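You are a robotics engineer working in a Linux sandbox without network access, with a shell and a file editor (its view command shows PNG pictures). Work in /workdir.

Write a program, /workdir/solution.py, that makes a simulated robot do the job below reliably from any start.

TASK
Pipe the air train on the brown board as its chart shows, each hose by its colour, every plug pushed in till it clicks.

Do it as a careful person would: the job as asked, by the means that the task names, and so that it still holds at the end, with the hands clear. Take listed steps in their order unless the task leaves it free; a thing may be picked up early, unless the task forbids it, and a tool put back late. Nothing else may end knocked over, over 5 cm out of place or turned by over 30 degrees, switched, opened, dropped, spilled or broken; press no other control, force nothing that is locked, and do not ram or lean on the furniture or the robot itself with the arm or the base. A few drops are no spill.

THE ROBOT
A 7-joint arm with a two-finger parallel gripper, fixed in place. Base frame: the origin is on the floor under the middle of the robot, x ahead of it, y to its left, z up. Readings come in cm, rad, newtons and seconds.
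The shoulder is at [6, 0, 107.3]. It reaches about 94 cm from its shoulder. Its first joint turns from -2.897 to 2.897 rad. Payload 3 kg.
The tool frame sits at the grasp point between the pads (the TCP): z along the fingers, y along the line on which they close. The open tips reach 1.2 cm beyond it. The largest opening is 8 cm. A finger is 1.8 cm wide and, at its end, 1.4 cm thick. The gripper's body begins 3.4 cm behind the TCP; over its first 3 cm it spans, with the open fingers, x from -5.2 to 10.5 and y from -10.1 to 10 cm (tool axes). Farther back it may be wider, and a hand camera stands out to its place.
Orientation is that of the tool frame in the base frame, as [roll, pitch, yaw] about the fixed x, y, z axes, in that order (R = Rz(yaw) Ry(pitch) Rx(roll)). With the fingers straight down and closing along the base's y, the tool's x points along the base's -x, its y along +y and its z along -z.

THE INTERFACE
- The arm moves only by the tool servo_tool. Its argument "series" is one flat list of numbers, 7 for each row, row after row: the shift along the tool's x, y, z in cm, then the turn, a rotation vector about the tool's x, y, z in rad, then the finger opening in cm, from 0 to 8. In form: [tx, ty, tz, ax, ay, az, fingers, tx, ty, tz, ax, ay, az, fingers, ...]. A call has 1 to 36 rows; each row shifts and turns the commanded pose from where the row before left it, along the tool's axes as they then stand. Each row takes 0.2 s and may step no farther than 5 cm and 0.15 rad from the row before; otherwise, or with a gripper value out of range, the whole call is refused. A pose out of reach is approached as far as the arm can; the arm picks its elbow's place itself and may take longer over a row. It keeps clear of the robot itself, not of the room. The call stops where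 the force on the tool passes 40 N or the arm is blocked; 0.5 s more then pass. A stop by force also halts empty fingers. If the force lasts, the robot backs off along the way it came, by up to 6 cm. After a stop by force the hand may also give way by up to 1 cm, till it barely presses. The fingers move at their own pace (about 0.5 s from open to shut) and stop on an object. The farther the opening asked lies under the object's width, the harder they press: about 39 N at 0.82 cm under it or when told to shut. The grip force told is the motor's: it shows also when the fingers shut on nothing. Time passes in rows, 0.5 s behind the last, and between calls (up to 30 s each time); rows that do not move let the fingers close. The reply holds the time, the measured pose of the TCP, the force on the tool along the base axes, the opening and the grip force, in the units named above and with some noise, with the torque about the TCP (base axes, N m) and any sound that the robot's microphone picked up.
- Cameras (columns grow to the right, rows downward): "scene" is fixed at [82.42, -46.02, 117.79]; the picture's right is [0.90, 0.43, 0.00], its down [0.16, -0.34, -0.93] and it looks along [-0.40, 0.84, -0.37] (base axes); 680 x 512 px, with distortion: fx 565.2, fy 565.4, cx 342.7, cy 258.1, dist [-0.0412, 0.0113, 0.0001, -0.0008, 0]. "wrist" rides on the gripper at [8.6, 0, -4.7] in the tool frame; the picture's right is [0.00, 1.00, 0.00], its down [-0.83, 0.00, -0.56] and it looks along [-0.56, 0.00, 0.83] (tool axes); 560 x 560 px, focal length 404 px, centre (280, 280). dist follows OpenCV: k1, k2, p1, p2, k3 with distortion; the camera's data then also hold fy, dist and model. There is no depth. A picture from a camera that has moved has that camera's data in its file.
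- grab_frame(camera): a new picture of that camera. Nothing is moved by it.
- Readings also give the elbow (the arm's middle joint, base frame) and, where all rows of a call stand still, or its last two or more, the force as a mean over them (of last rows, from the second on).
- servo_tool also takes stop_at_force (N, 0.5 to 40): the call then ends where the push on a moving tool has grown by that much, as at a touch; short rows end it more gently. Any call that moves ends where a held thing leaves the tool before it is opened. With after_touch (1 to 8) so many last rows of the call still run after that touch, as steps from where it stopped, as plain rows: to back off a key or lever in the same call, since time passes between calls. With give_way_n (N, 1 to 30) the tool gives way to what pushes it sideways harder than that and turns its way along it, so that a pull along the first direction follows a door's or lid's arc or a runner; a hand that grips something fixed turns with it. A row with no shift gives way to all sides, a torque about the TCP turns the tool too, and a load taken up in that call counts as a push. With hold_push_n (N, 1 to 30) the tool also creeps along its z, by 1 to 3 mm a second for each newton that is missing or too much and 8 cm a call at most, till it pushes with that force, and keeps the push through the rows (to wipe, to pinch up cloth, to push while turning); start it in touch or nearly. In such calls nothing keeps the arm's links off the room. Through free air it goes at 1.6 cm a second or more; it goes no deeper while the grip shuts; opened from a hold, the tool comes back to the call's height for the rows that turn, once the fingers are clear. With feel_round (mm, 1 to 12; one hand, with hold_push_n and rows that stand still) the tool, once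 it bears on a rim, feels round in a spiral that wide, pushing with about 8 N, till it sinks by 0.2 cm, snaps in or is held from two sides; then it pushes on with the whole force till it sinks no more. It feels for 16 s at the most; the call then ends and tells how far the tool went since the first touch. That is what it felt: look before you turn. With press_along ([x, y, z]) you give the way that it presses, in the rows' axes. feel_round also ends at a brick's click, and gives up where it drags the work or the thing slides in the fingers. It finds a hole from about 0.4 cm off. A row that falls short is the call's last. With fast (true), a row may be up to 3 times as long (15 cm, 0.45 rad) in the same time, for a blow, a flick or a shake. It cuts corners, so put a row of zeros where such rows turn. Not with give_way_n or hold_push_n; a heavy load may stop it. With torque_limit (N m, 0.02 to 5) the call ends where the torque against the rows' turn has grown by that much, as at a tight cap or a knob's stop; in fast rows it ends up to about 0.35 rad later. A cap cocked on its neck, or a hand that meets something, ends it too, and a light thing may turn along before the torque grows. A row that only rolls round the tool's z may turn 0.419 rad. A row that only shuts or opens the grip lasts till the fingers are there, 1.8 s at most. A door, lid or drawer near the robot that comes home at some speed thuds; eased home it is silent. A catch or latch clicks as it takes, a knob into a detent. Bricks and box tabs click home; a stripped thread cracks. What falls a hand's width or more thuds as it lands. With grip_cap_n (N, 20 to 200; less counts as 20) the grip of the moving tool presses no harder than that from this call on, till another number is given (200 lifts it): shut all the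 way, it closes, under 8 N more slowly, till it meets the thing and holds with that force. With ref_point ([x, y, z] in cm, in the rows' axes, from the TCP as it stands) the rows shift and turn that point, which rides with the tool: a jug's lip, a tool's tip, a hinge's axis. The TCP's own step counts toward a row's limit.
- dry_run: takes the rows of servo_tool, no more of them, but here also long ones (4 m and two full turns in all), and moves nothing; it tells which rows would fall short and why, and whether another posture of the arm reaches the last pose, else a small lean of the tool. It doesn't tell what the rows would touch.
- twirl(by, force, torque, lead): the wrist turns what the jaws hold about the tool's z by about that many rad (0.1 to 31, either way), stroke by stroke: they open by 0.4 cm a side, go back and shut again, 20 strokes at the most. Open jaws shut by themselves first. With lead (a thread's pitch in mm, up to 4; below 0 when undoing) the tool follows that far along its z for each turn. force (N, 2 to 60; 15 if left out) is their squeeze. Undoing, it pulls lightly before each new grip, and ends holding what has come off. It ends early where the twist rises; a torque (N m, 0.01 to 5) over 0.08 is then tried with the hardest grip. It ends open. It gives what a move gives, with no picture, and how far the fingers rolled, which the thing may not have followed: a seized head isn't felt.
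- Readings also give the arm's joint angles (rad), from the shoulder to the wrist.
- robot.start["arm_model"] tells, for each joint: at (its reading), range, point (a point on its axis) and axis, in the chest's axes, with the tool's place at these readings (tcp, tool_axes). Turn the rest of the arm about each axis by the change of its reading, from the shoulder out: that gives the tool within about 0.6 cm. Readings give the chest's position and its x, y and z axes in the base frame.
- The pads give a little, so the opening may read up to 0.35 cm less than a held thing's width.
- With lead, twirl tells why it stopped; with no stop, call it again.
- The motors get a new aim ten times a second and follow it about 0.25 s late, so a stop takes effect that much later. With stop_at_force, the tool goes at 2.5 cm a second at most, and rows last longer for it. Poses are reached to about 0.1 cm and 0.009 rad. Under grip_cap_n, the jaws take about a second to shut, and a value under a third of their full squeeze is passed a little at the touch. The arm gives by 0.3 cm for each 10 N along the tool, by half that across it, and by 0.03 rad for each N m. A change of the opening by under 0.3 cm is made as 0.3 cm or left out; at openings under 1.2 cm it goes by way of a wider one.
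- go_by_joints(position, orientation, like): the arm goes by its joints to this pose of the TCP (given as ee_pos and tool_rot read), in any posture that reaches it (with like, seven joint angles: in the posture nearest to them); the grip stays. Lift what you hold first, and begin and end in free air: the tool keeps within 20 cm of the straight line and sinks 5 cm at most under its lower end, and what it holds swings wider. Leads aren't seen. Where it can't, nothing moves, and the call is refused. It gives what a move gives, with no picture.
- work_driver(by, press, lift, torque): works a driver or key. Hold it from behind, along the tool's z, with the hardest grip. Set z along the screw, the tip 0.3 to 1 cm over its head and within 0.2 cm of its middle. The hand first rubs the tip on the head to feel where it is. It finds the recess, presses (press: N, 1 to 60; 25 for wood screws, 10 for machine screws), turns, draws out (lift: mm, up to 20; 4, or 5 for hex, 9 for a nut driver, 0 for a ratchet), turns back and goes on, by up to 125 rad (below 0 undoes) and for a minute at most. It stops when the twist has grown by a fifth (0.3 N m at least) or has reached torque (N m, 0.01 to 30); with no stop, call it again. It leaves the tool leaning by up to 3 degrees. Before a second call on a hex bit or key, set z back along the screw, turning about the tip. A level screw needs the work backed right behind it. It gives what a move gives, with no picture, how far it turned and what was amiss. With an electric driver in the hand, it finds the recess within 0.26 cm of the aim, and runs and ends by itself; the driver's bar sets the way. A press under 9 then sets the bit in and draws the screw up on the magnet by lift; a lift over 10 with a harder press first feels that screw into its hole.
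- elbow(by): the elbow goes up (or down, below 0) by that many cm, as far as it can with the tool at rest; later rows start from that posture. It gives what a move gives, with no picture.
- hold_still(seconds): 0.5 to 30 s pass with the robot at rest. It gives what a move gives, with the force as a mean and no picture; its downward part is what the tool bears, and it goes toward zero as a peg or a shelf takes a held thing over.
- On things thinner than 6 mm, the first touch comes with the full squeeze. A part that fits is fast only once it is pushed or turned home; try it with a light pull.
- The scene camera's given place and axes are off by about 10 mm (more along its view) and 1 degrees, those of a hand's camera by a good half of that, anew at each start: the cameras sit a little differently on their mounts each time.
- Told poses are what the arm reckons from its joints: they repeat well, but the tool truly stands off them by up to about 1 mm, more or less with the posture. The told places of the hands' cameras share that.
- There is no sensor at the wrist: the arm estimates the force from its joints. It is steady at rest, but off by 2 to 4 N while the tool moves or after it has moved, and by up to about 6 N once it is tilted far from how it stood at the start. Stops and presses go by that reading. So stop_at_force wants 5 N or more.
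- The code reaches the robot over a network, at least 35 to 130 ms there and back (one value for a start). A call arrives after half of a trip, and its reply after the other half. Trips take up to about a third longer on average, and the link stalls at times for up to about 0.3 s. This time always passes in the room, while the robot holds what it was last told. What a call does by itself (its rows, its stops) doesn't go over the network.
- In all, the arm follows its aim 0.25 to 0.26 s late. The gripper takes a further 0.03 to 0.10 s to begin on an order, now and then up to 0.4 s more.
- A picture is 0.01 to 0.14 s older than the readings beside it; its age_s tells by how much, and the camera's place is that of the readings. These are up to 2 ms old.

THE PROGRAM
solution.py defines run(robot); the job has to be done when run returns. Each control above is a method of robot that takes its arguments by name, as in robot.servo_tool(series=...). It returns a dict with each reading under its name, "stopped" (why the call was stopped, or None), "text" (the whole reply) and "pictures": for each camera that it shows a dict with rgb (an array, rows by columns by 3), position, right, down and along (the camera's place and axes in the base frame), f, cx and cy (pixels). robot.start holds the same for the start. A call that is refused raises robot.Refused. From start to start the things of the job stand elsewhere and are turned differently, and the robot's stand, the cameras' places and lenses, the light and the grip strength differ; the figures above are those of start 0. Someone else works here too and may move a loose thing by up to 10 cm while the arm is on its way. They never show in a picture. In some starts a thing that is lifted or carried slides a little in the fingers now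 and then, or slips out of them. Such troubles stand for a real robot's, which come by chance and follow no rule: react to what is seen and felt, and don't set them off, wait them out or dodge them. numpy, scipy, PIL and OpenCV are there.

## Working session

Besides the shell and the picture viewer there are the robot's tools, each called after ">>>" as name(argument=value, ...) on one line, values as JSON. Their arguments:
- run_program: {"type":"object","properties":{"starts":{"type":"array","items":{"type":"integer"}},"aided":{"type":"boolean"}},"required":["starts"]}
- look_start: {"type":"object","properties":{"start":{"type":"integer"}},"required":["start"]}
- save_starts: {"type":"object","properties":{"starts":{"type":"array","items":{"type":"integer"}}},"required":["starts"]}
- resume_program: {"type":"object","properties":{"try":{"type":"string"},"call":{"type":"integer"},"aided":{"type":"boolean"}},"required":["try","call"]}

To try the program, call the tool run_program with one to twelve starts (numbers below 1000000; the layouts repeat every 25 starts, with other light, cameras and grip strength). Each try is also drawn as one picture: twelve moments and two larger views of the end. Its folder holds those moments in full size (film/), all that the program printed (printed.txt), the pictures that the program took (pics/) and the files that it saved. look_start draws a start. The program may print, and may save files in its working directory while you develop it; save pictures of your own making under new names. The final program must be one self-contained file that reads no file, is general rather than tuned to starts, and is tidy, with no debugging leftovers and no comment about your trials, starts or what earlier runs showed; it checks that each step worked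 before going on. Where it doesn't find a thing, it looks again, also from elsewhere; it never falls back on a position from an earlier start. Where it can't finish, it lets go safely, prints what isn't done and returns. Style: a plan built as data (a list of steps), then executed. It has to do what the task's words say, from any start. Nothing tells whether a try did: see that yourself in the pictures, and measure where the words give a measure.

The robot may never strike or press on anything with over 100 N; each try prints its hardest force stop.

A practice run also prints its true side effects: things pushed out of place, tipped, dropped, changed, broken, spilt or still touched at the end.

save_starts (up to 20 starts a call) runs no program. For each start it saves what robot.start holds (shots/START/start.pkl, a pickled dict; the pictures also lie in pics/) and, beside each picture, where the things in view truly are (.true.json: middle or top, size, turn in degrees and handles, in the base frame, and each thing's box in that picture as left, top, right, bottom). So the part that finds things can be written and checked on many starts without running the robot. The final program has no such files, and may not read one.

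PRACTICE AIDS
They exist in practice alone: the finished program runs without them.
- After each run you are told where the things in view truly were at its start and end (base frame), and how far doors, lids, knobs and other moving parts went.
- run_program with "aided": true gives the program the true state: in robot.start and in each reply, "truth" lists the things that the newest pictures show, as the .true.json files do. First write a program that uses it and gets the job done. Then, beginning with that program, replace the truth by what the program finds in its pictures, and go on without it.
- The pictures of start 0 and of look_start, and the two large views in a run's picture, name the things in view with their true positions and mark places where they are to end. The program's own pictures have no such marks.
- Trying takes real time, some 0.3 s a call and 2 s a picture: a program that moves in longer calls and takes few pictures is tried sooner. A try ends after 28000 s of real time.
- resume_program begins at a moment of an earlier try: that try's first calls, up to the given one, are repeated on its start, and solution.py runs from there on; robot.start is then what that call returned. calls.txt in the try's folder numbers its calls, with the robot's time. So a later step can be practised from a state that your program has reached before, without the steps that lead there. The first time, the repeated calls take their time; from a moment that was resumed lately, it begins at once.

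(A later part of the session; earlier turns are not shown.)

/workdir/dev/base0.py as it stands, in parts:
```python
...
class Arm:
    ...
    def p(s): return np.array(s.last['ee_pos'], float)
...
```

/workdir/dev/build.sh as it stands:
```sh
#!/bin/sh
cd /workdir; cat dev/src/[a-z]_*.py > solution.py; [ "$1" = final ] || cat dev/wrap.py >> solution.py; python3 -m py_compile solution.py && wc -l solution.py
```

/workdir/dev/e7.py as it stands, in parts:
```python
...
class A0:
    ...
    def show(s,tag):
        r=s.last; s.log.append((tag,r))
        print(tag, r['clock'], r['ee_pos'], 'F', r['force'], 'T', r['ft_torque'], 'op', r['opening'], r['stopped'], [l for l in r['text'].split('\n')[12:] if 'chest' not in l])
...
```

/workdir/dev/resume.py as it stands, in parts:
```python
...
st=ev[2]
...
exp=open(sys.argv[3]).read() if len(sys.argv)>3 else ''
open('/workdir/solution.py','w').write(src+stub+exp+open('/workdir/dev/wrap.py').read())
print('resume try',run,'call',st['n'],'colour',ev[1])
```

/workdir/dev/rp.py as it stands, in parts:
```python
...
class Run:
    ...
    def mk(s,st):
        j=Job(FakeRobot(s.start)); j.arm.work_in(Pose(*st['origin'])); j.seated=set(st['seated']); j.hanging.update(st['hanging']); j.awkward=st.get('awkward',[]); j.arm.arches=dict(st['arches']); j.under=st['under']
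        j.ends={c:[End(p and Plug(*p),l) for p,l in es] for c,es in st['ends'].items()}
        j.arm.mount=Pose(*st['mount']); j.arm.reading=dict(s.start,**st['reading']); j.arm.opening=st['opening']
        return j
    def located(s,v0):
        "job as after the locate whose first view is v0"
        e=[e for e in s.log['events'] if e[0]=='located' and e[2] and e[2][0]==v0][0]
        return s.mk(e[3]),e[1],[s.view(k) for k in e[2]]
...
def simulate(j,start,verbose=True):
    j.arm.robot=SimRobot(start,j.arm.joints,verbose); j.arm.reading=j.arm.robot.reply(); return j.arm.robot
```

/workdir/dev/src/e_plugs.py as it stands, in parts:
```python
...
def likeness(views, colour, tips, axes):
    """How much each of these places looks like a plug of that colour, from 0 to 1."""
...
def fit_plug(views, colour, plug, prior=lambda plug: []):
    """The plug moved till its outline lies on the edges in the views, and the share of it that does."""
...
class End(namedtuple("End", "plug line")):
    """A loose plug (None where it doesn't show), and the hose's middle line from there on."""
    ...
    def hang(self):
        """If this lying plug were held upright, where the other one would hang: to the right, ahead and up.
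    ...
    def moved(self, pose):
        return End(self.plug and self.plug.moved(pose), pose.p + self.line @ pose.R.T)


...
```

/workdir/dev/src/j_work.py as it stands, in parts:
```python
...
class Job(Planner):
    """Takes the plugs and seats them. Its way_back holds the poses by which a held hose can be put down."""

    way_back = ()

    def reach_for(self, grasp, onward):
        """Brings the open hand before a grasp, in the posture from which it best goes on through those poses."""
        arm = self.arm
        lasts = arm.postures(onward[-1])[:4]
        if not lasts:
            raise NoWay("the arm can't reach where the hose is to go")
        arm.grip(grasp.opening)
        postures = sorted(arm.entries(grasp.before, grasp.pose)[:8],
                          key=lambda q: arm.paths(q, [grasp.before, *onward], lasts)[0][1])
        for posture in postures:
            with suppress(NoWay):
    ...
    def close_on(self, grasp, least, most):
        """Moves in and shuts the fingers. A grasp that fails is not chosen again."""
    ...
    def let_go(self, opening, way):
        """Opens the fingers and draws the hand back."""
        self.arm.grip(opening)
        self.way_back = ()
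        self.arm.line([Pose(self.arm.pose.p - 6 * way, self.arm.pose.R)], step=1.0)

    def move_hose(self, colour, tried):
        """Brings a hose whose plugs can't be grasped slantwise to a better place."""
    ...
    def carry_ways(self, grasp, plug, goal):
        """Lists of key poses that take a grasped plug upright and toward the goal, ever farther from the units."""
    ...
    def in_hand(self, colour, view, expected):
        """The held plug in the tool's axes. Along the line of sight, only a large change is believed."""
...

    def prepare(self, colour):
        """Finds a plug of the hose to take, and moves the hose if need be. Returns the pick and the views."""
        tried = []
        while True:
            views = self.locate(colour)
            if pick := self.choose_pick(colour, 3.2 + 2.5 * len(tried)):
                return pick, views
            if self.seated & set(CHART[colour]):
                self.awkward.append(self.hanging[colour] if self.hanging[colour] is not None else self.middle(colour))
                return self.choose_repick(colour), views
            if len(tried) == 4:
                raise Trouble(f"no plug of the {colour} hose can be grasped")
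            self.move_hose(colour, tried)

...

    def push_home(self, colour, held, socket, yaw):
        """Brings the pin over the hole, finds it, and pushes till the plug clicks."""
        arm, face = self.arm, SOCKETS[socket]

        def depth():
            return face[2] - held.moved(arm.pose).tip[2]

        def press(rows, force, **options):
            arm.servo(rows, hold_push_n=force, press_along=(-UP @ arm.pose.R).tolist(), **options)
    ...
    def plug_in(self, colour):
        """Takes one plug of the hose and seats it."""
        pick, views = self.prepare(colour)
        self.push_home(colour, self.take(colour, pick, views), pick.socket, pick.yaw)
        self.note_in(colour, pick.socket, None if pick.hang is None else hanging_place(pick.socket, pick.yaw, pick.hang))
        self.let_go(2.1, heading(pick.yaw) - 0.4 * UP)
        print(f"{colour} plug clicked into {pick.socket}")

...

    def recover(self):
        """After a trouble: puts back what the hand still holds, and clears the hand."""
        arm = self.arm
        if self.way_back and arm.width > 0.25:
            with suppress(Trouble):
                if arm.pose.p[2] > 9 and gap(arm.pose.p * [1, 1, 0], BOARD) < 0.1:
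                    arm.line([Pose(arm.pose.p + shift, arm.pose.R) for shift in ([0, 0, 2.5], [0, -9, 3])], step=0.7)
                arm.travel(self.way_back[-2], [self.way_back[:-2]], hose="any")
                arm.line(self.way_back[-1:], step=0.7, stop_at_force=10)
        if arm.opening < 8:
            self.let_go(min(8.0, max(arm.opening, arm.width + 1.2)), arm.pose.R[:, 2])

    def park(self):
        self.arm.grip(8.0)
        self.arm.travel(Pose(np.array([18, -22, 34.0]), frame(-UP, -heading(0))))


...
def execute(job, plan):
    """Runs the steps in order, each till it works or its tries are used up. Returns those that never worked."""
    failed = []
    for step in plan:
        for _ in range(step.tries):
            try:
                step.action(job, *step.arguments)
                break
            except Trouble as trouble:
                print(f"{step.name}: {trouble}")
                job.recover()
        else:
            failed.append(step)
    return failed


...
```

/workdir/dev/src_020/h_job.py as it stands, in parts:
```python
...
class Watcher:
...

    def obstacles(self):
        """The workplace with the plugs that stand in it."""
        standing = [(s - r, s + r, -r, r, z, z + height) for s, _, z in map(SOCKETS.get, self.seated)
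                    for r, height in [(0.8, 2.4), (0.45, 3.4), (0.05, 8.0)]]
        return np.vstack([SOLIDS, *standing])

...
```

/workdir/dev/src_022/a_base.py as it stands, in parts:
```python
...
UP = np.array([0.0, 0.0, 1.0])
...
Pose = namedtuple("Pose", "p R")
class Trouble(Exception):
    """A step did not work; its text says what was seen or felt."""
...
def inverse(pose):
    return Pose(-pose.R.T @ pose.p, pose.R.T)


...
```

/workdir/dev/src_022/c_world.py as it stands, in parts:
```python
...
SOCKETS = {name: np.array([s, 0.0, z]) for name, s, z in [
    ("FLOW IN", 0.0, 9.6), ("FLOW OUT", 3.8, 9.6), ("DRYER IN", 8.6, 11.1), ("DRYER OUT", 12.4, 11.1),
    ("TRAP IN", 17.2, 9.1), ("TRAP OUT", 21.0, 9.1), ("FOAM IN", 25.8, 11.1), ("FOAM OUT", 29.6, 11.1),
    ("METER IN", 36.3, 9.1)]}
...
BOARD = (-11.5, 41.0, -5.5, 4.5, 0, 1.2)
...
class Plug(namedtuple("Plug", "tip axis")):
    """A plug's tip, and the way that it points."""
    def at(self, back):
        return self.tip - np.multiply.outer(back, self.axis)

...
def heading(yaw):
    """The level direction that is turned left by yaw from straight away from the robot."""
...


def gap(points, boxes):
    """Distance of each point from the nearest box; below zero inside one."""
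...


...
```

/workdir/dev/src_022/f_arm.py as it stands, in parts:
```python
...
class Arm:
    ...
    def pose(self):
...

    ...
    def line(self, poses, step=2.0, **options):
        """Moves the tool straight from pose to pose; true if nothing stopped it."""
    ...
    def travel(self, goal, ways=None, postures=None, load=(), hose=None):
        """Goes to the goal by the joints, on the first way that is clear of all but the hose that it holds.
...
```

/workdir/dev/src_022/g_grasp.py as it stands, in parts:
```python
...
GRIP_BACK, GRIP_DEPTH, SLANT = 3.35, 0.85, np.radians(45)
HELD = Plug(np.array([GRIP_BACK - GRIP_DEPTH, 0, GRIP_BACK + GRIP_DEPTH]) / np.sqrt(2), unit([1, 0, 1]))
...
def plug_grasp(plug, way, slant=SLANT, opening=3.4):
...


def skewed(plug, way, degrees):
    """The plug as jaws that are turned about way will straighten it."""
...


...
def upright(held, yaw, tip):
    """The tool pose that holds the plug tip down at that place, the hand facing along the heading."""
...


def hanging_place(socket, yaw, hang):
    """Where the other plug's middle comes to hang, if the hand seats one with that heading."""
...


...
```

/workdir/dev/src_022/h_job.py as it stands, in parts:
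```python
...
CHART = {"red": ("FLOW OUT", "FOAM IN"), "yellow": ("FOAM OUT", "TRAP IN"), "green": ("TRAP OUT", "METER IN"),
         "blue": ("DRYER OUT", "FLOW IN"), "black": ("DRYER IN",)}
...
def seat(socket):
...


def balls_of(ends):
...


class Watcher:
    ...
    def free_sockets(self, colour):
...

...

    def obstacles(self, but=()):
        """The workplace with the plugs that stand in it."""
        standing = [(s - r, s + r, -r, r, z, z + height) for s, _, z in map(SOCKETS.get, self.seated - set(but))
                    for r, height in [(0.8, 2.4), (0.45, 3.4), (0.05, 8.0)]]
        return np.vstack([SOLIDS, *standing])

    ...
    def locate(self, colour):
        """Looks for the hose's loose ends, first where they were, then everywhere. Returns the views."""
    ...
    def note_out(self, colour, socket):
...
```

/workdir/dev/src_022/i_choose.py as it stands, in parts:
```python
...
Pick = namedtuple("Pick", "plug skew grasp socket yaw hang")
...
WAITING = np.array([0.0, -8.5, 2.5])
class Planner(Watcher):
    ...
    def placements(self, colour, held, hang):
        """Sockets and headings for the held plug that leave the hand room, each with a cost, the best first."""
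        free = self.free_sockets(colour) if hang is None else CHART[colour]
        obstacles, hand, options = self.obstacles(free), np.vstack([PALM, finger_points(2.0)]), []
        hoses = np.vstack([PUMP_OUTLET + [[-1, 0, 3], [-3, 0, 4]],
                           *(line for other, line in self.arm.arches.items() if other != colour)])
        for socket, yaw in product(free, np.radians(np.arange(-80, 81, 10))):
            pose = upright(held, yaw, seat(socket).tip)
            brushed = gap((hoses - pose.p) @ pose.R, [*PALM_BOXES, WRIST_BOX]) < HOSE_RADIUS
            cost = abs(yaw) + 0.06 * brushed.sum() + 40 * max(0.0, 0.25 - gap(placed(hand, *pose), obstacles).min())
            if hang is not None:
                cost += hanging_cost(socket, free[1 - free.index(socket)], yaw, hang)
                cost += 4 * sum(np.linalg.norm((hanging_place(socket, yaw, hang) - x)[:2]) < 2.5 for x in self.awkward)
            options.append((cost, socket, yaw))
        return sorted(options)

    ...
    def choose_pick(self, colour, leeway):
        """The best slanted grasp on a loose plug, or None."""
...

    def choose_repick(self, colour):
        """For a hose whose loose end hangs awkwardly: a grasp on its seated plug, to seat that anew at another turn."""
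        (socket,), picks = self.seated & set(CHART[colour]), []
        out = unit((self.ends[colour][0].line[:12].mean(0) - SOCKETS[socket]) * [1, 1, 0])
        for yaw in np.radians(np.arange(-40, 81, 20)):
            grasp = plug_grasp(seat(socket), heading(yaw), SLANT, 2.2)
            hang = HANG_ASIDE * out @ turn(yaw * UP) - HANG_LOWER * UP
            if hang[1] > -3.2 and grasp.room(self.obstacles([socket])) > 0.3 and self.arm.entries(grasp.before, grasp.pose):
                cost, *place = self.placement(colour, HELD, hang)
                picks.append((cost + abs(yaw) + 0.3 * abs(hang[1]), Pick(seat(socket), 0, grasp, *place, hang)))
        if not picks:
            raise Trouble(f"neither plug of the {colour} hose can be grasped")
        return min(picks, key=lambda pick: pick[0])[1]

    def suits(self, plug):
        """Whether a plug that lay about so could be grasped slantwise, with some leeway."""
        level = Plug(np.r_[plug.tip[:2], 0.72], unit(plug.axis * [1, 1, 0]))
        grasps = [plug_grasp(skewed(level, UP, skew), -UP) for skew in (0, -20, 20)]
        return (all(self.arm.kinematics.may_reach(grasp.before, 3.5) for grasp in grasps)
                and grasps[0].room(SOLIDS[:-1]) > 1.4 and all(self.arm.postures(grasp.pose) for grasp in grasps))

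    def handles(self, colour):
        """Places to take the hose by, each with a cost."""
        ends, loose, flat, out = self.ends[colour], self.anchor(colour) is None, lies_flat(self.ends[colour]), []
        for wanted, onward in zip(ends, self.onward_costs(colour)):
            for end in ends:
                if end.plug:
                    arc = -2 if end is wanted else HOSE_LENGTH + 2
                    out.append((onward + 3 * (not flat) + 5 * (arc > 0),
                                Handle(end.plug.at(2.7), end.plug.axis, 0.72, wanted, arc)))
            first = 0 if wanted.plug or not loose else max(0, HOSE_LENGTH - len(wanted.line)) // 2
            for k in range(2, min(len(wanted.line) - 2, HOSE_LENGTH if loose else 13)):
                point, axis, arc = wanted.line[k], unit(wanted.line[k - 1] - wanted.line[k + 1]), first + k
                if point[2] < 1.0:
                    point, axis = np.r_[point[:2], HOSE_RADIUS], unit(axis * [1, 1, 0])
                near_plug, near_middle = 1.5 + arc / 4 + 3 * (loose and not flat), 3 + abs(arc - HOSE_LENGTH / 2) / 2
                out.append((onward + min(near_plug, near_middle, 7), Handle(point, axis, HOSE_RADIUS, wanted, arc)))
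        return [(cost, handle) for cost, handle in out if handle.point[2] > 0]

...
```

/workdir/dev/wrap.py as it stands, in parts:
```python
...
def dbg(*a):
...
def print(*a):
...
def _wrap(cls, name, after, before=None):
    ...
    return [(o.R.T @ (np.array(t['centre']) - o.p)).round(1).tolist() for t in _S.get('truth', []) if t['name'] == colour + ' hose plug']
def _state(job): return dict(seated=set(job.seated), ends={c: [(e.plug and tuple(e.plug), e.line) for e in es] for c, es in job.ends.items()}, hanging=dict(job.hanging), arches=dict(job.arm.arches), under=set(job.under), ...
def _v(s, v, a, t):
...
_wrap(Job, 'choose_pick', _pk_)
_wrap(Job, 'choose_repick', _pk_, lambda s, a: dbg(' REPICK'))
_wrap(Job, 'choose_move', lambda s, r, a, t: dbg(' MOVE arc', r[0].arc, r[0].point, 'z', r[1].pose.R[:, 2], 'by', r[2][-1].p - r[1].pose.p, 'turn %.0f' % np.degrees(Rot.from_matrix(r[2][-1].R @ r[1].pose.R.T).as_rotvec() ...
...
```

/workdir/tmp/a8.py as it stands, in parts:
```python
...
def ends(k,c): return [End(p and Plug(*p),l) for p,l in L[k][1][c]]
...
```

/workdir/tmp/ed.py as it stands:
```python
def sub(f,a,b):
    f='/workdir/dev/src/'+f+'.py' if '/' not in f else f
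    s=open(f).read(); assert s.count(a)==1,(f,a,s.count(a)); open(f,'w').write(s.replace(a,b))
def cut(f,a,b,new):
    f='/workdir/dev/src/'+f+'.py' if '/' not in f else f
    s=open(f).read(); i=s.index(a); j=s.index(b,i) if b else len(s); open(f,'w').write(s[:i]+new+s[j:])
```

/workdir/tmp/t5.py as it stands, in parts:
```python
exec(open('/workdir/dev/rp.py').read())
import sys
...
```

```bash
cd /workdir; python - <<'EOF'
exec(open('/workdir/tmp/ed.py').read())
cut('i_choose',"    def choose_repick(self","    def suits(self","")
sub('i_choose','''        free = self.free_sockets(colour) if hang is None else CHART[colour]
        obstacles, hand, options = self.obstacles(free), np''','''        free, obstacles, hand, options = self.free_sockets(colour), self.obstacles(), np''')
sub('h_job',"def obstacles(self, but=()):","def obstacles(self):")
sub('h_job',"self.seated - set(but))","self.seated)")
sub('i_choose','''    def handles(self''','''    def resting_pose(self, hang):
        """A pose in which the hand lays a hose down before the board, so that both its plugs can be grasped."""
        others = balls_of(sum(self.ends.values(), []))[:, :3]
        places = []
        for s, sign in product(range(0, 45, 5), (1, -1)):
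            plugs = [Plug(np.array([s, -13 + sign * share * hang[0], 1.1]), np.array([sign, 0, 0.0])) for share in (-0.4, 0.4)]
            crowding = (np.abs(others - plugs[0].at(10))[:, 0] < 15).sum()
            places.append((crowding + abs(s - 20) + 30 * sum(not self.suits(plug) for plug in plugs), plugs[0]))
        return plug_grasp(min(places, key=lambda place: place[0])[1], -UP).pose

    def handles(self''')
cut('j_work',"    def prepare(self","    def push_home",'''    def unplug(self, colour):
        """Takes the hose's one seated plug out again and lays the hose on the table, to begin anew."""
        arm, pick = self.arm, self.picks[colour]
        self.awkward.append(hanging_place(pick.socket, pick.yaw, pick.hang))
        grasp, down = plug_grasp(seat(pick.socket), heading(pick.yaw), SLANT, 2.2), self.resting_pose(pick.hang)
        lifted = [Pose(grasp.pose.p + height * UP, grasp.pose.R) for height in (0.5, 1, 1.5, 12)]
        way = (Pose(lifted[-1].p - [0, 13, 0], grasp.pose.R), Pose(down.p + 14 * UP, down.R), Pose(down.p + 3 * UP, down.R))
        self.reach_for(grasp, [lifted[-1], *way])
        self.close_on(grasp, 1.2, 1.7)
        self.note_out(colour, pick.socket)
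        arm.line(lifted, step=1.0)
        self.way_back = (*way, down)
        self.put_back()
        self.ends[colour] = [End(None, down.p[None])]

    def prepare(self, colour):
        """Finds a plug of the hose to take, and moves the hose if need be. Returns the pick and the views."""
        tried = []
        while True:
            views = self.locate(colour)
            if pick := self.choose_pick(colour, 3.2 + 2.5 * len(tried)):
                return pick, views
            if len(tried) == 4:
                raise Trouble(f"no plug of the {colour} hose can be grasped")
            if self.seated & set(CHART[colour]):
                self.unplug(colour)
            else:
                self.move_hose(colour, tried)

    def take(self, colour, pick, views):
        """Takes the plug and holds it upright before its socket. Returns how it is held."""
        arm, grasp = self.arm, pick.grasp
        if not pick.socket:
            raise Trouble(f"the arm can't reach a socket of the {colour} hose")
        plug = skewed(pick.plug, grasp.way, pick.skew)
        held = plug.moved(inverse(grasp.pose))
        goal = upright(held, pick.yaw, SOCKETS[pick.socket] + WAITING)
        self.reach_for(grasp, next(self.carry_ways(grasp, plug, goal)) + [goal])
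        view = arm.view()
        if likeness([view], colour, *pick.plug) < 0.55:
            raise Trouble(f"the {colour} plug is no longer where it was")
        plug = skewed(fit_plug(views + [view], colour, pick.plug)[0], grasp.way, pick.skew)
        grasp = plug_grasp(plug, grasp.way, np.arcsin(held.axis[2]), grasp.opening)
        self.close_on(grasp, 1.2, 1.7)
        held = self.in_hand(colour, arm.view(), plug.moved(inverse(arm.pose)))
        ways = list(self.carry_ways(grasp, plug, goal))
        self.way_back = (*ways[0][-2::-1], Pose(grasp.pose.p + 0.3 * UP, grasp.pose.R))
        arm.line(ways[0][:1], step=1.0)
        arm.travel(goal, [way[1:] for way in ways], load=[held.tip], hose=colour)
        return self.in_hand(colour, arm.view(), held)

''')
sub('j_work','''        self.let_go(2.1, heading(pick.yaw) - 0.4 * UP)
''','''        self.picks[colour] = pick
        self.let_go(2.1, heading(pick.yaw) - 0.4 * UP)
''')
sub('j_work','''    """Takes the plugs and seats them. Its way_back holds the poses by which a held hose can be put down."""

    way_back = ()

''','''    """Takes the plugs and seats them. Its way_back holds the poses by which a held hose can be put down."""

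    def __init__(self, robot):
        super().__init__(robot)
        self.picks, self.way_back = {}, ()

''')
cut('j_work',"    def recover(self","    def park(self",'''    def put_back(self):
        """Puts down what the hand holds, if anything, and clears the hand."""
        arm = self.arm
        if self.way_back and arm.width > 0.25:
            with suppress(Trouble):
                if 9 < arm.pose.p[2] < 19 and gap(arm.pose.p * [1, 1, 0], BOARD) < 0.1:
                    arm.line([Pose(arm.pose.p + shift, arm.pose.R) for shift in ([0, 0, 2.5], [0, -9, 3])], step=0.7)
                arm.travel(self.way_back[-2], [self.way_back[:-2]], hose="any")
                arm.line(self.way_back[-1:], step=0.7, stop_at_force=10)
        if arm.opening < 8:
            self.let_go(min(8.0, max(arm.opening, arm.width + 1.2)), arm.pose.R[:, 2])

''')
sub('j_work',"job.recover()","job.put_back()")
w='/workdir/dev/wrap.py'
sub(w,"_wrap(Job, 'choose_repick', _pk_, lambda s, a: dbg(' REPICK'))","_wrap(Job, 'unplug', lambda s, r, a, t: dbg(' laid down', s.arm.pose.p), lambda s, a: dbg(' UNPLUG'))")
sub(w,"awkward=list(job.awkward),","awkward=list(job.awkward), picks={c: (p.socket, p.yaw, p.hang) for c, p in job.picks.items()},")
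for f in ('/workdir/dev/rp.py','/workdir/dev/resume.py'):
    sub(f,"j.awkward=st.get('awkward',[])","j.awkward=st.get('awkward',[]); j.picks={c:Pick(None,0,None,*p) for c,p in st.get('picks',{}).items()}")
EOF
cat > tmp/t10.py <<'EOF'
NOMAIN=1
exec(open('/workdir/tmp/t5.py').read())
for run,v0,pick in [('020_start0',103,('METER IN',0,np.array([5.8,0,-6.5]))),('020_start3',24,('FOAM IN',0.8,np.array([-5.8,0,-6.5])))]:
    R=Run(run); j,c,V=R.located(v0); j.picks[c]=Pick(None,0,None,*pick); S=simulate(j,R.start); t=time.time()
    j.unplug(c); print(time.time()-t, j.arm.pose.p, HELD.moved(j.arm.pose))
EOF
python tmp/t10.py; dev/build.sh; rm -rf dev/src_022; cp -r dev/src dev/src_022
```

```text
   go [-1.13  1.    1.17  2.33 -2.08  0.29  0.81] [57.  17.  87.6]
   go [-0.97  0.92  1.09  2.25 -2.39  0.16  1.29] [56.3 20.1 86.8]
   go [-1.16  0.61  1.27  2.4  -1.74 -0.01  0.83] [55.8 19.6 97.1]
   go [-1.52  0.8   1.48  2.6  -1.69  0.14  0.59] [51.2 15.  97.1]
   go [-1.32  0.87  1.75  2.67 -1.46  0.92 -0.01] [44.4 20.8 93.9]
   go [-0.63  0.81  1.61  2.54 -1.41  1.57 -0.33] [37.6 26.6 90.7]
   go [-0.48  0.81  1.54  2.51 -1.43  1.67 -0.39] [36.2 27.8 90. ]
   go [-0.23  0.97  1.2   2.44 -1.63  1.65 -0.26] [36.2 27.8 79. ]
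0.952739953994751 [ 12.41 -15.32   6.19] Plug(tip=array([ 15.76, -15.32,   5.34]), axis=array([ 1., -0.,  0.]))
   go [ 0.16  0.12  0.61  2.62  0.17  0.17 -0.98] [40.6 33.9 88.7]
   go [-0.18  0.27  0.86  2.54 -0.28  0.14 -0.75] [42.6 35.9 88.5]
   go [-0.49  0.61  1.06  2.44 -0.73  0.14 -0.53] [44.6 37.9 88.5]
   go [-0.66  1.1   1.16  2.32 -1.18  0.18 -0.32] [46.5 39.7 88.8]
   go [-1.03  1.2   1.56  2.61 -1.31  0.49 -0.09] [37.2 36.4 99.1]
   go [-0.56  1.09  1.65  2.39 -1.33  1.17 -0.1 ] [33.5 41.8 95. ]
   go [ 0.13  1.07  1.42  1.99 -1.37  1.83 -0.25] [29.7 47.4 91. ]
   go [ 0.28  1.09  1.35  1.9  -1.4   1.95 -0.31] [28.8 48.7 89.9]
   go [ 0.37  1.28  1.2   1.83 -1.55  1.92 -0.25] [28.8 48.8 79. ]
1.0450923442840576 [  7.41 -10.68   6.19] Plug(tip=array([ 10.76, -10.68,   5.34]), axis=array([1., 0., 0.]))
1733 solution.py
```

>>> run_program(starts=[1,6,10,4], aided=true)

```text
start 1: the program ran to its end; ended at 783 s after 535 calls; force stops 0; side effects: none; picture: runs/022_start1/film.png
truly, at the start (base frame, cm): blue air hose middle [69.4, 10.8, 74.4]; blue hose plug middle [61.3, 1.9, 74.7], turned -63.0 degrees; blue hose plug middle [59.4, 6.4, 74.7], turned -59.0 degrees; red air hose middle [20.3, 52.0, 74.4]; red hose plug middle [24.9, 41.9, 74.7], turned 30.0 degrees; yellow air hose middle [45.7, 27.4, 74.4]; yellow hose plug middle [34.9, 30.9, 74.7], turned -118.0 degrees; yellow hose plug middle [37.3, 35.1, 74.7], turned -129.0 degrees; green air hose middle [71.6, 14.2, 74.9]; green hose plug middle [69.9, 2.1, 74.8], turned 69.0 degrees; green hose plug middle [64.1, 5.9, 74.8], turned 61.0 degrees; black air hose middle [21.0, 64.0, 76.9]; black hose plug middle [7.5, 59.9, 74.7], turned -56.0 degrees
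truly, at the end (base frame, cm): blue air hose middle [39.3, 47.1, 96.3]; blue hose plug middle [43.9, 41.7, 86.1], turned 74.0 degrees; blue hose plug middle [35.2, 50.5, 84.6], turned 88.0 degrees; red air hose middle [46.0, 41.5, 95.0]; red hose plug middle [53.4, 32.3, 86.1], turned 93.0 degrees; red hose plug middle [37.9, 47.8, 84.6], turned 88.0 degrees; yellow air hose middle [52.5, 35.3, 95.8]; yellow hose plug middle [56.1, 29.6, 86.1], turned 92.0 degrees; yellow hose plug middle [47.4, 38.3, 84.1], turned 100.0 degrees; green air hose middle [55.5, 30.8, 94.8]; green hose plug middle [60.9, 24.8, 84.1], turned 95.0 degrees; green hose plug middle [50.1, 35.6, 84.1], turned 89.0 degrees; black air hose middle [33.4, 52.5, 93.0]; black hose plug middle [41.3, 44.4, 86.1], turned 47.0 degrees
all nine plugs are in

start 6: the program ran to its end; ended at 817 s after 562 calls; force stops 0; side effects: none; picture: runs/022_start6/film.png
truly, at the start (base frame, cm): blue air hose middle [75.1, 15.5, 74.4]; blue hose plug middle [72.6, 4.6, 74.8], turned -95.0 degrees; blue hose plug middle [68.2, 6.4, 74.8], turned -101.0 degrees; red air hose middle [31.5, 33.8, 74.4]; red hose plug middle [40.8, 26.4, 74.7], turned 34.0 degrees; red hose plug middle [36.6, 23.9, 74.7], turned 32.0 degrees; yellow air hose middle [62.5, 7.6, 74.4]; yellow hose plug middle [53.1, 13.1, 74.7], turned -122.0 degrees; yellow hose plug middle [56.0, 17.1, 74.7], turned 116.0 degrees; green air hose middle [79.1, 7.6, 74.4]; green hose plug middle [80.1, -4.2, 74.7], turned -14.0 degrees; green hose plug middle [75.4, -2.8, 74.7], turned -13.0 degrees; black air hose middle [30.1, 56.8, 76.9]; black hose plug middle [18.0, 52.1, 74.7], turned -56.0 degrees
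truly, at the end (base frame, cm): blue air hose middle [45.8, 38.8, 95.6]; blue hose plug middle [42.3, 43.4, 84.6], turned -1.0 degrees; blue hose plug middle [51.0, 34.7, 86.2], turned 4.0 degrees; red air hose middle [54.3, 34.7, 94.8]; red hose plug middle [60.5, 25.2, 86.1], turned 97.0 degrees; red hose plug middle [45.1, 40.7, 84.6], turned 82.0 degrees; yellow air hose middle [60.8, 28.6, 95.4]; yellow hose plug middle [63.2, 22.5, 86.1], turned 94.0 degrees; yellow hose plug middle [54.4, 31.2, 84.1], turned 105.0 degrees; green air hose middle [62.7, 23.9, 94.8]; green hose plug middle [67.9, 17.8, 84.1], turned 97.0 degrees; green hose plug middle [57.1, 28.5, 84.1], turned 90.0 degrees; black air hose middle [39.8, 44.5, 92.9]; black hose plug middle [48.3, 37.3, 86.1], turned 47.0 degrees
pipe the blue hose: the blue plug is no longer where it was | all nine plugs are in

start 10: the program ran to its end; ended at 2004 s after 1348 calls; force stops 0; side effects: none; picture: runs/022_start10/film.png
truly, at the start (base frame, cm): blue air hose middle [69.2, 18.7, 74.4]; blue hose plug middle [61.9, 9.4, 74.7], turned -57.0 degrees; blue hose plug middle [59.4, 13.6, 74.8], turned -158.0 degrees; red air hose middle [21.3, 40.1, 74.4]; red hose plug middle [31.3, 33.8, 74.7], turned 40.0 degrees; red hose plug middle [27.4, 30.8, 74.7], turned 39.0 degrees; yellow air hose middle [51.2, 14.7, 74.4]; yellow hose plug middle [40.7, 17.6, 74.7], turned -108.0 degrees; yellow hose plug middle [42.5, 22.2, 74.7], turned -149.0 degrees; green air hose middle [66.5, 7.6, 74.4]; green hose plug middle [61.5, -3.2, 74.7], turned -44.0 degrees; green hose plug middle [58.1, 0.3, 74.7], turned -45.0 degrees; black air hose middle [18.7, 60.8, 76.9];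 black hose plug middle [4.9, 57.9, 74.7], turned -66.0 degrees; air train chart middle [55.4, 58.9, 87.3], turned -46.0 degrees
truly, at the end (base frame, cm): blue air hose middle [42.1, 44.3, 85.8]; blue hose plug middle [40.4, 38.2, 86.2], turned 96.0 degrees; blue hose plug middle [41.1, 35.1, 76.2], turned 0.0 degrees; red air hose middle [43.2, 39.0, 94.5]; red hose plug middle [49.9, 28.8, 86.3], turned 87.0 degrees; red hose plug middle [34.4, 44.2, 84.7], turned 90.0 degrees; yellow air hose middle [47.2, 32.5, 95.7]; yellow hose plug middle [43.9, 34.8, 84.2], turned -137.0 degrees; yellow hose plug middle [52.6, 26.0, 86.1], turned -172.0 degrees; green air hose middle [51.8, 27.2, 94.4]; green hose plug middle [57.3, 21.3, 84.1], turned 94.0 degrees; green hose plug middle [46.6, 32.1, 84.2], turned 74.0 degrees; black air hose middle [27.5, 41.4, 87.4]; black hose plug middle [37.8, 40.9, 86.2], turned 3.0 degrees
ion.py", line 987, in hanging_place
    return SOCKETS[socket] + UP + turn(0.85 * yaw * UP) @ hang
                                  ~~~~~~~~~~~~~~~~~~~~~~^~~~~~
ValueError: matmul: Input operand 1 does not have enough dimensions (has 0, gufunc core with signature (n?,k),(k,m?)->(n?,m?) requires 1)

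start 4: the program ran to its end; ended at 1353 s after 868 calls; force stops 0; side effects: none; picture: runs/022_start4/film.png
truly, at the start (base frame, cm): blue air hose middle [66.5, 9.2, 74.6]; blue hose plug middle [56.6, 2.5, 74.8], turned -49.0 degrees; blue hose plug middle [55.7, 7.5, 74.8], turned -68.0 degrees; red air hose middle [21.4, 43.4, 74.4]; red hose plug middle [28.2, 33.5, 74.7], turned 5.0 degrees; red hose plug middle [23.4, 32.7, 74.7], turned 10.0 degrees; yellow air hose middle [44.5, 21.1, 74.4]; yellow hose plug middle [33.5, 25.2, 74.7], turned -129.0 degrees; yellow hose plug middle [36.5, 29.0, 74.7], turned -133.0 degrees; green air hose middle [70.6, 2.4, 75.0]; green hose plug middle [68.4, -8.6, 75.0], turned 154.0 degrees; green hose plug middle [66.6, -7.6, 74.8], turned 159.0 degrees; black air hose middle [18.2, 59.2, 76.9]; black hose plug middle [5.2, 53.3, 74.7], turned -68.0 degrees
truly, at the end (base frame, cm): blue air hose middle [36.4, 44.3, 95.0]; blue hose plug middle [40.4, 38.2, 86.1], turned 63.0 degrees; blue hose plug middle [31.7, 46.9, 84.6], turned -120.0 degrees; red air hose middle [43.5, 37.9, 93.0]; red hose plug middle [49.9, 28.8, 86.1], turned -86.0 degrees; red hose plug middle [34.5, 44.2, 85.2], turned -117.0 degrees; yellow air hose middle [48.8, 34.0, 95.0]; yellow hose plug middle [52.6, 26.1, 86.1], turned 94.0 degrees; yellow hose plug middle [43.8, 34.7, 84.1], turned 85.0 degrees; green air hose middle [51.0, 25.9, 94.6]; green hose plug middle [46.5, 32.1, 84.1], turned -106.0 degrees; green hose plug middle [57.3, 21.3, 84.1], turned -84.0 degrees; black air hose middle [30.0, 42.8, 84.9]; black hose plug middle [37.8, 40.9, 86.1], turned 24.0 degrees; air train chart middle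 [49.0, 56.8, 87.3], turned -37.0 degrees
ion.py", line 987, in hanging_place
    return SOCKETS[socket] + UP + turn(0.85 * yaw * UP) @ hang
                                  ~~~~~~~~~~~~~~~~~~~~~~^~~~~~
ValueError: matmul: Input operand 1 does not have enough dimensions (has 0, gufunc core with signature (n?,k),(k,m?)->(n?,m?) requires 1)
```

```bash
cd /workdir; cat > dev/show.sh <<'EOF'
#!/bin/sh
# compact dbg view: dev/show.sh RUN [from [to]]
grep -v "clicked into" /workdir/runs/$1/dbg.txt | sed -E 's/ +/ /g; s/\[ /[/g; s/ \]/]/g; s/, /,/g; s/stopped in row [0-9]+: //; s/the force on the tool changed by as much as was asked.*ro /touch /' | cut -c1-${W:-190} | sed -n "${2:-1},${3:-\$}p"
EOF
chmod +x dev/show.sh; dev/show.sh 022_start10 3 75
```

```text
[93 #68 v20] located red [17,18,19] (([8.4,-14.4,0.8],[1.0,0.05,-0.04]),38,[6.0,-6.8]) (([9.0,-9.6,0.8],[1.0,0.06,-0.04]),38,[-6.1,-5.3]) err [0.2,0.1]
[93 #68 v20] MOVE arc 18 [-10.48 -11.61 0.32] z [0. 0. -1.] by [1.5 -13.5 -0.] turn 36 top 25 2s
[130 #93 v24] located red [21,22,23] (([2.6,-9.5,0.7],[0.7,0.72,-0.0]),38,[-8.0,-7.7]) (([7.1,-16.4,0.8],[0.75,0.66,0.01]),38,[8.5,-8.2]) err [0.1,0.1]
[130 #93 v24] pick [2.58 -9.52 0.7] way [-0.08 0.07 -0.99] skew 0 slant 45 3.4 room 0.8 hose 0.83 FOAM IN 50 [-7.96 0. -7.67] 1s
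[171 #121 v28] into FOAM IN depths [0.08 0.76 0.74 1.24] off [-0.07 -0.09]
[181 #128 v29] refused go_by_joints it found no way there; nothing moved [-1.5 0.37 1.79 2.8 -2.07 0.09 1.48] [-1.08 1.15 1.71 2.89 -1.91 1.22 1.71]
[198 #139 v31] located red [28,29,30] (([19.9,-5.0,3.9],[0.17,0.17,-0.97]),15,np.False_) err [0.1]
[198 #139 v31] pick [19.93 -5.02 3.87] way [-0.03 0.98 0.17] skew 16 slant 54 3.4 room 0.9 hose 0.30 FLOW OUT 10 1s
[248 #172 v35] into FLOW OUT depths [0.09 0.78 0.78 1.32] off [-0.04 -0.04]
[265 #185 v38] located yellow [35,36,37] (([27.1,-14.3,0.6],[-0.85,-0.52,-0.04]),38,[0.5,-4.0]) (([25.2,-9.9,0.7],[-0.86,-0.51,-0.04]),38,[8.0,-10.6]) err [0.2,0.0]
[265 #185 v38] MOVE arc 18 [44.26 -7.45 0.32] z [0. 0. -1.] by [3. -18. 0.] turn -60 top 25 2s
[332 #230 v48] located yellow [45,46,47] (([45.9,-6.0,0.9],[-0.11,0.97,-0.23]),38,[-8.5,-8.0]) err [0.2] truth [[48.3,-19.9,-20.7],[45.9,-6.2,0.9]]
[332 #230 v48] pick [45.88 -5.98 0.93] way [0.03 -0.23 -0.97] skew 0 slant 45 3.4 room 1.5 hose 0.98 FOAM OUT 50 [-8.5 0. -7.97] 0s
[375 #258 v52] into FOAM OUT depths [0.26 1.29] off [-0.08 -0.08]
[394 #273 v55] located yellow [52,53,54] (([23.2,-5.4,2.5],[0.06,-0.28,-0.96]),38,np.False_) err [0.1]
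[394 #273 v55] pick [23.17 -5.36 2.46] way [0.02 0.96 -0.28] skew 0 slant 40 3.4 room 1.0 hose 0.79 TRAP IN 10 0s
[403 #277 v55] refused go_by_joints it found no way there; nothing moved [-1.75 1.03 2.24 2.65 -0.33 1.37 -0.32] [-1.41 1.16 1.68 2.82 -1.47 1. 0.61]
[443 #305 v59] into TRAP IN depths [0.32 0.92 1.39] off [-0.03 -0.03]
[446 #308 v59] other posture [0.84 -0.02 -0.62 2.56 1.25 0.63 -1.79] [0.52 -0.02 -0.3 2.57 1.25 0.64 -1.8]
[459 #317 v62] located green [59,60,61] (([56.5,-14.3,0.8],[0.15,-0.99,-0.01]),38,[-6.1,-5.4]) (([51.6,-14.2,0.8],[0.13,-0.99,-0.02]),38,[5.7,-6.7]) err [0.2,0.2]
[459 #317 v62] pick [56.52 -14.31 0.79] way [-0. 0.01 -1.] skew 0 slant 45 3.4 room 1.2 hose 0.57 METER IN 50 [-6.06 0. -5.44] 0s
[500 #346 v66] into METER IN depths [0.05 0.81 0.79 1.29] off [-0.06 -0.16]
[517 #360 v69] located green [66,67,68] (([31.9,-3.8,5.4],[0.15,0.19,-0.97]),14,np.False_) err [0.1]
[517 #360 v69] pick [31.89 -3.8 5.41] way [0.07 0.98 0.21] skew 8 slant 45 3.4 room 0.6 hose 0.35 TRAP OUT 0 1s
[557 #389 v73] into TRAP OUT depths [0.1 0.68 0.68 0.88 1.34] off [-0.01 -0.08]
[577 #405 v76] located blue [73,74,75] (([48.4,-0.9,0.8],[0.09,-1.0,-0.02]),38,[-6.0,-6.2]) (([44.1,-0.7,0.8],[0.14,-0.99,-0.02]),38,[5.5,-6.6]) err [0.3,0.2]
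[577 #405 v76] MOVE arc -2 [48.36 -0.57 0.82] z [-0.18 0.4 -0.9] by [4.5 -9. 0.] turn -24 top 6 3s
[613 #429 v80] located blue [77,78,79] (([52.9,-9.9,0.8],[0.04,-1.0,-0.01]),38,[-6.8,-6.5]) (([44.7,-8.4,0.7],[-0.22,-0.97,0.0]),38,[7.2,-6.9]) err [0.2,0.2]
[613 #429 v80] pick [52.85 -9.88 0.81] way [-0. 0.01 -1.] skew 0 slant 45 3.4 room 1.2 hose 0.69 DRYER OUT 30 [-6.81 0. -6.48] 1s
[659 #462 v84] into DRYER OUT depths [-0.01 0.59 0.57 0.87 1.28] off [-0.05 -0.22]
[680 #478 v87] located blue [84,85,86] (([7.1,-2.7,6.1],[0.2,0.16,-0.97]),38,np.False_) err [0.1]
[680 #478 v87] pick [7.08 -2.65 6.11] way [0.17 0.97 0.19] skew 0 slant 45 3.4 room 0.3 hose 0.52 FLOW IN -10 1s
[697 #488 v88] ! servo_tool [] touch [3.2,-4.1,2.2] w 3.37
[698 #488 v88] >> pipe the blue hose: the open hand stopped short of its grasp
[702 #491 v88] refused go_by_joints it found no way there; nothing moved [-0.47 1.16 1.32 2.82 -2.59 1.54 1.91] [-0.93 0.56 1.79 2.84 -2.04 0.66 1.71]
[728 #508 v91] located blue [88,89,90] (([7.1,-2.7,6.1],[0.21,0.16,-0.97]),38,np.False_) err [0.0]
[728 #508 v91] UNPLUG
[751 #522 v91] ! servo_tool ['heard: pop'] [2.4,-2.4,1.2] w 1.39
[756 #523 v91] refused go_by_joints it found no way there; nothing moved [-1.2 0.85 1.62 2.73 -1.56 0.18 0.44] [-1.47 1.02 1.72 2.94 -1.58 0.3 0.36]
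[756 #524 v91] ! servo_tool ['heard: thud'] [2.7,-3.1,1.2] w 2.59
[760 #525 v91] laid down [15. -10.82 29.3]
[795 #554 v100] located blue [97,98,99] (([5.5,-6.0,1.8],[-0.68,0.69,0.23]),38,[6.2,-9.5]) (([8.1,-5.0,2.1],[0.04,1.0,0.08]),38,[-4.3,-5.2]) err [0.2,0.2]
[795 #554 v100] pick [8.06 -5.02 2.15] way [-0.2 0.09 -0.97] skew 16 slant 45 3.4 room 0.9 hose 0.48 DRYER OUT 20 [-4.33 0. -5.15] 2s
[811 #565 v102] held [1.34 -0.04 2.64] change [-0.34 -0.04 -0.34] th 45.2 w 1.39
[852 #584 v104] into DRYER OUT depths [-0.02 0.26 0.23 0.78 0.77 1.33] off [0.03 -0.27]
[871 #599 v107] located blue [104,105,106] (([7.8,-2.5,5.9],[0.41,0.12,-0.91]),38,np.False_) err [0.1]
[871 #599 v107] UNPLUG
[892 #610 v107] ! servo_tool ['heard: pop'] [2.9,-1.8,2.3] w 1.39
[897 #611 v107] refused go_by_joints it found no way there; nothing moved [-1.21 0.92 1.68 2.73 -1.86 0.34 0.88] [-1.48 1.03 1.79 2.94 -1.8 0.39 0.75]
[898 #613 v107] ! servo_tool ['heard: thud'] [2.6,-1.3,2.8] w 2.59
[901 #613 v107] laid down [14.19 -11.13 29.31]
[902 #614 v107] refused go_by_joints it found no way there; nothing moved [-1.95 0.37 2.38 2.65 -2.15 -0.3 1.49] [-1.97 0.82 2.23 2.93 -1.57 0.44 0.84]
[937 #637 v113] located blue [110,111,112] (([10.9,-8.0,0.9],[-0.98,0.17,-0.06]),38,[5.3,-10.2]) (([9.3,-10.0,0.8],[-0.72,0.69,-0.04]),38,[-7.4,-10.6]) err [0.2,0.1]
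[937 #637 v113] pick [9.26 -10.03 0.81] way [0.1 0.05 -0.99] skew 16 slant 45 3.4 room 1.1 hose 1.17 DRYER OUT 30 [-7.35 0. -10.63] 2s
[976 #661 v115] refused go_by_joints it found no way there; nothing moved [0.56 -0.7 0.69 2.93 -0.59 0.72 1.71] [0.28 -0.69 1.02 2.98 -0.68 0.5 1.74]
[981 #663 v115] refused go_by_joints it found no way there; nothing moved [-0.21 -0.21 0.81 2.7 -1.92 -0.23 1.68] [-0.82 0.26 1.27 2.6 -2.13 -0.24 1.4]
[1015 #681 v117] into DRYER OUT depths [0.15 0.7 0.66 0.77 1.35] off [-0.04 -0.44]
[1035 #695 v120] located blue [117,118,119] (([6.7,-2.9,3.3],[0.47,0.19,-0.86]),38,np.False_) err [0.2]
[1035 #695 v120] pick [6.72 -2.94 3.29] way [0. 0.98 0.21] skew 16 slant 59 3.4 room 0.4 hose 0.01 FLOW IN 0 4s
[1051 #704 v122] held [1.05 -0.56 3.31] change [-0.1 -0.71 -0.19] th 58.7 w 1.56
[1058 #711 v123] >> pipe the blue hose: the blue plug doesn't sit right in the fingers
[1087 #732 v126] located blue [123,124,125] (([6.6,-2.8,3.3],[0.48,0.2,-0.85]),38,np.False_) err [0.1]
[1087 #732 v126] pick [6.63 -2.83 3.3] way [-0.01 0.97 0.23] skew 16 slant 59 3.4 room 0.3 hose 0.01 FLOW IN 0 4s
[1104 #741 v128] held [0.97 -0.64 3.35] change [-0.09 -0.72 -0.18] th 59.0 w 1.58
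[1110 #748 v129] held [1.15 -0.69 3.5] change [0.17 -0.05 0.15] th 59.0 w 1.4
[1114 #751 v130] >> pipe the blue hose: the blue plug doesn't sit right in the fingers
[1124 #757 v130] into FLOW IN depths [8.28] off [7.56 -2.28]
[1147 #773 v133] located blue [130,131,132] (([6.5,-2.7,3.3],[0.47,0.21,-0.85]),38,np.False_) err [0.1]
[1147 #773 v133] UNPLUG
[1163 #779 v133] ! servo_tool ['heard: pop'] [2.9,-1.6,1.5] w 1.39
[1181 #789 v133] laid down [47.62 -16.03 6.21]
[1192 #799 v136] located blue [133,134,135] (([42.4,-15.9,0.9],[-0.99,0.08,-0.1]),38,[-7.7,-12.0]) (([41.5,-11.8,0.7],[-0.87,-0.49,-0.02]),38,[7.1,-10.3]) err [0.2,0.1]
[1192 #799 v136] pick [41.54 -11.83 0.74] way [0.02 0.01 -1.] skew 16 slant 45 3.4 room 0.9 hose 0.75 DRYER OUT -20 [7.08 0. -10.33] 1s
```

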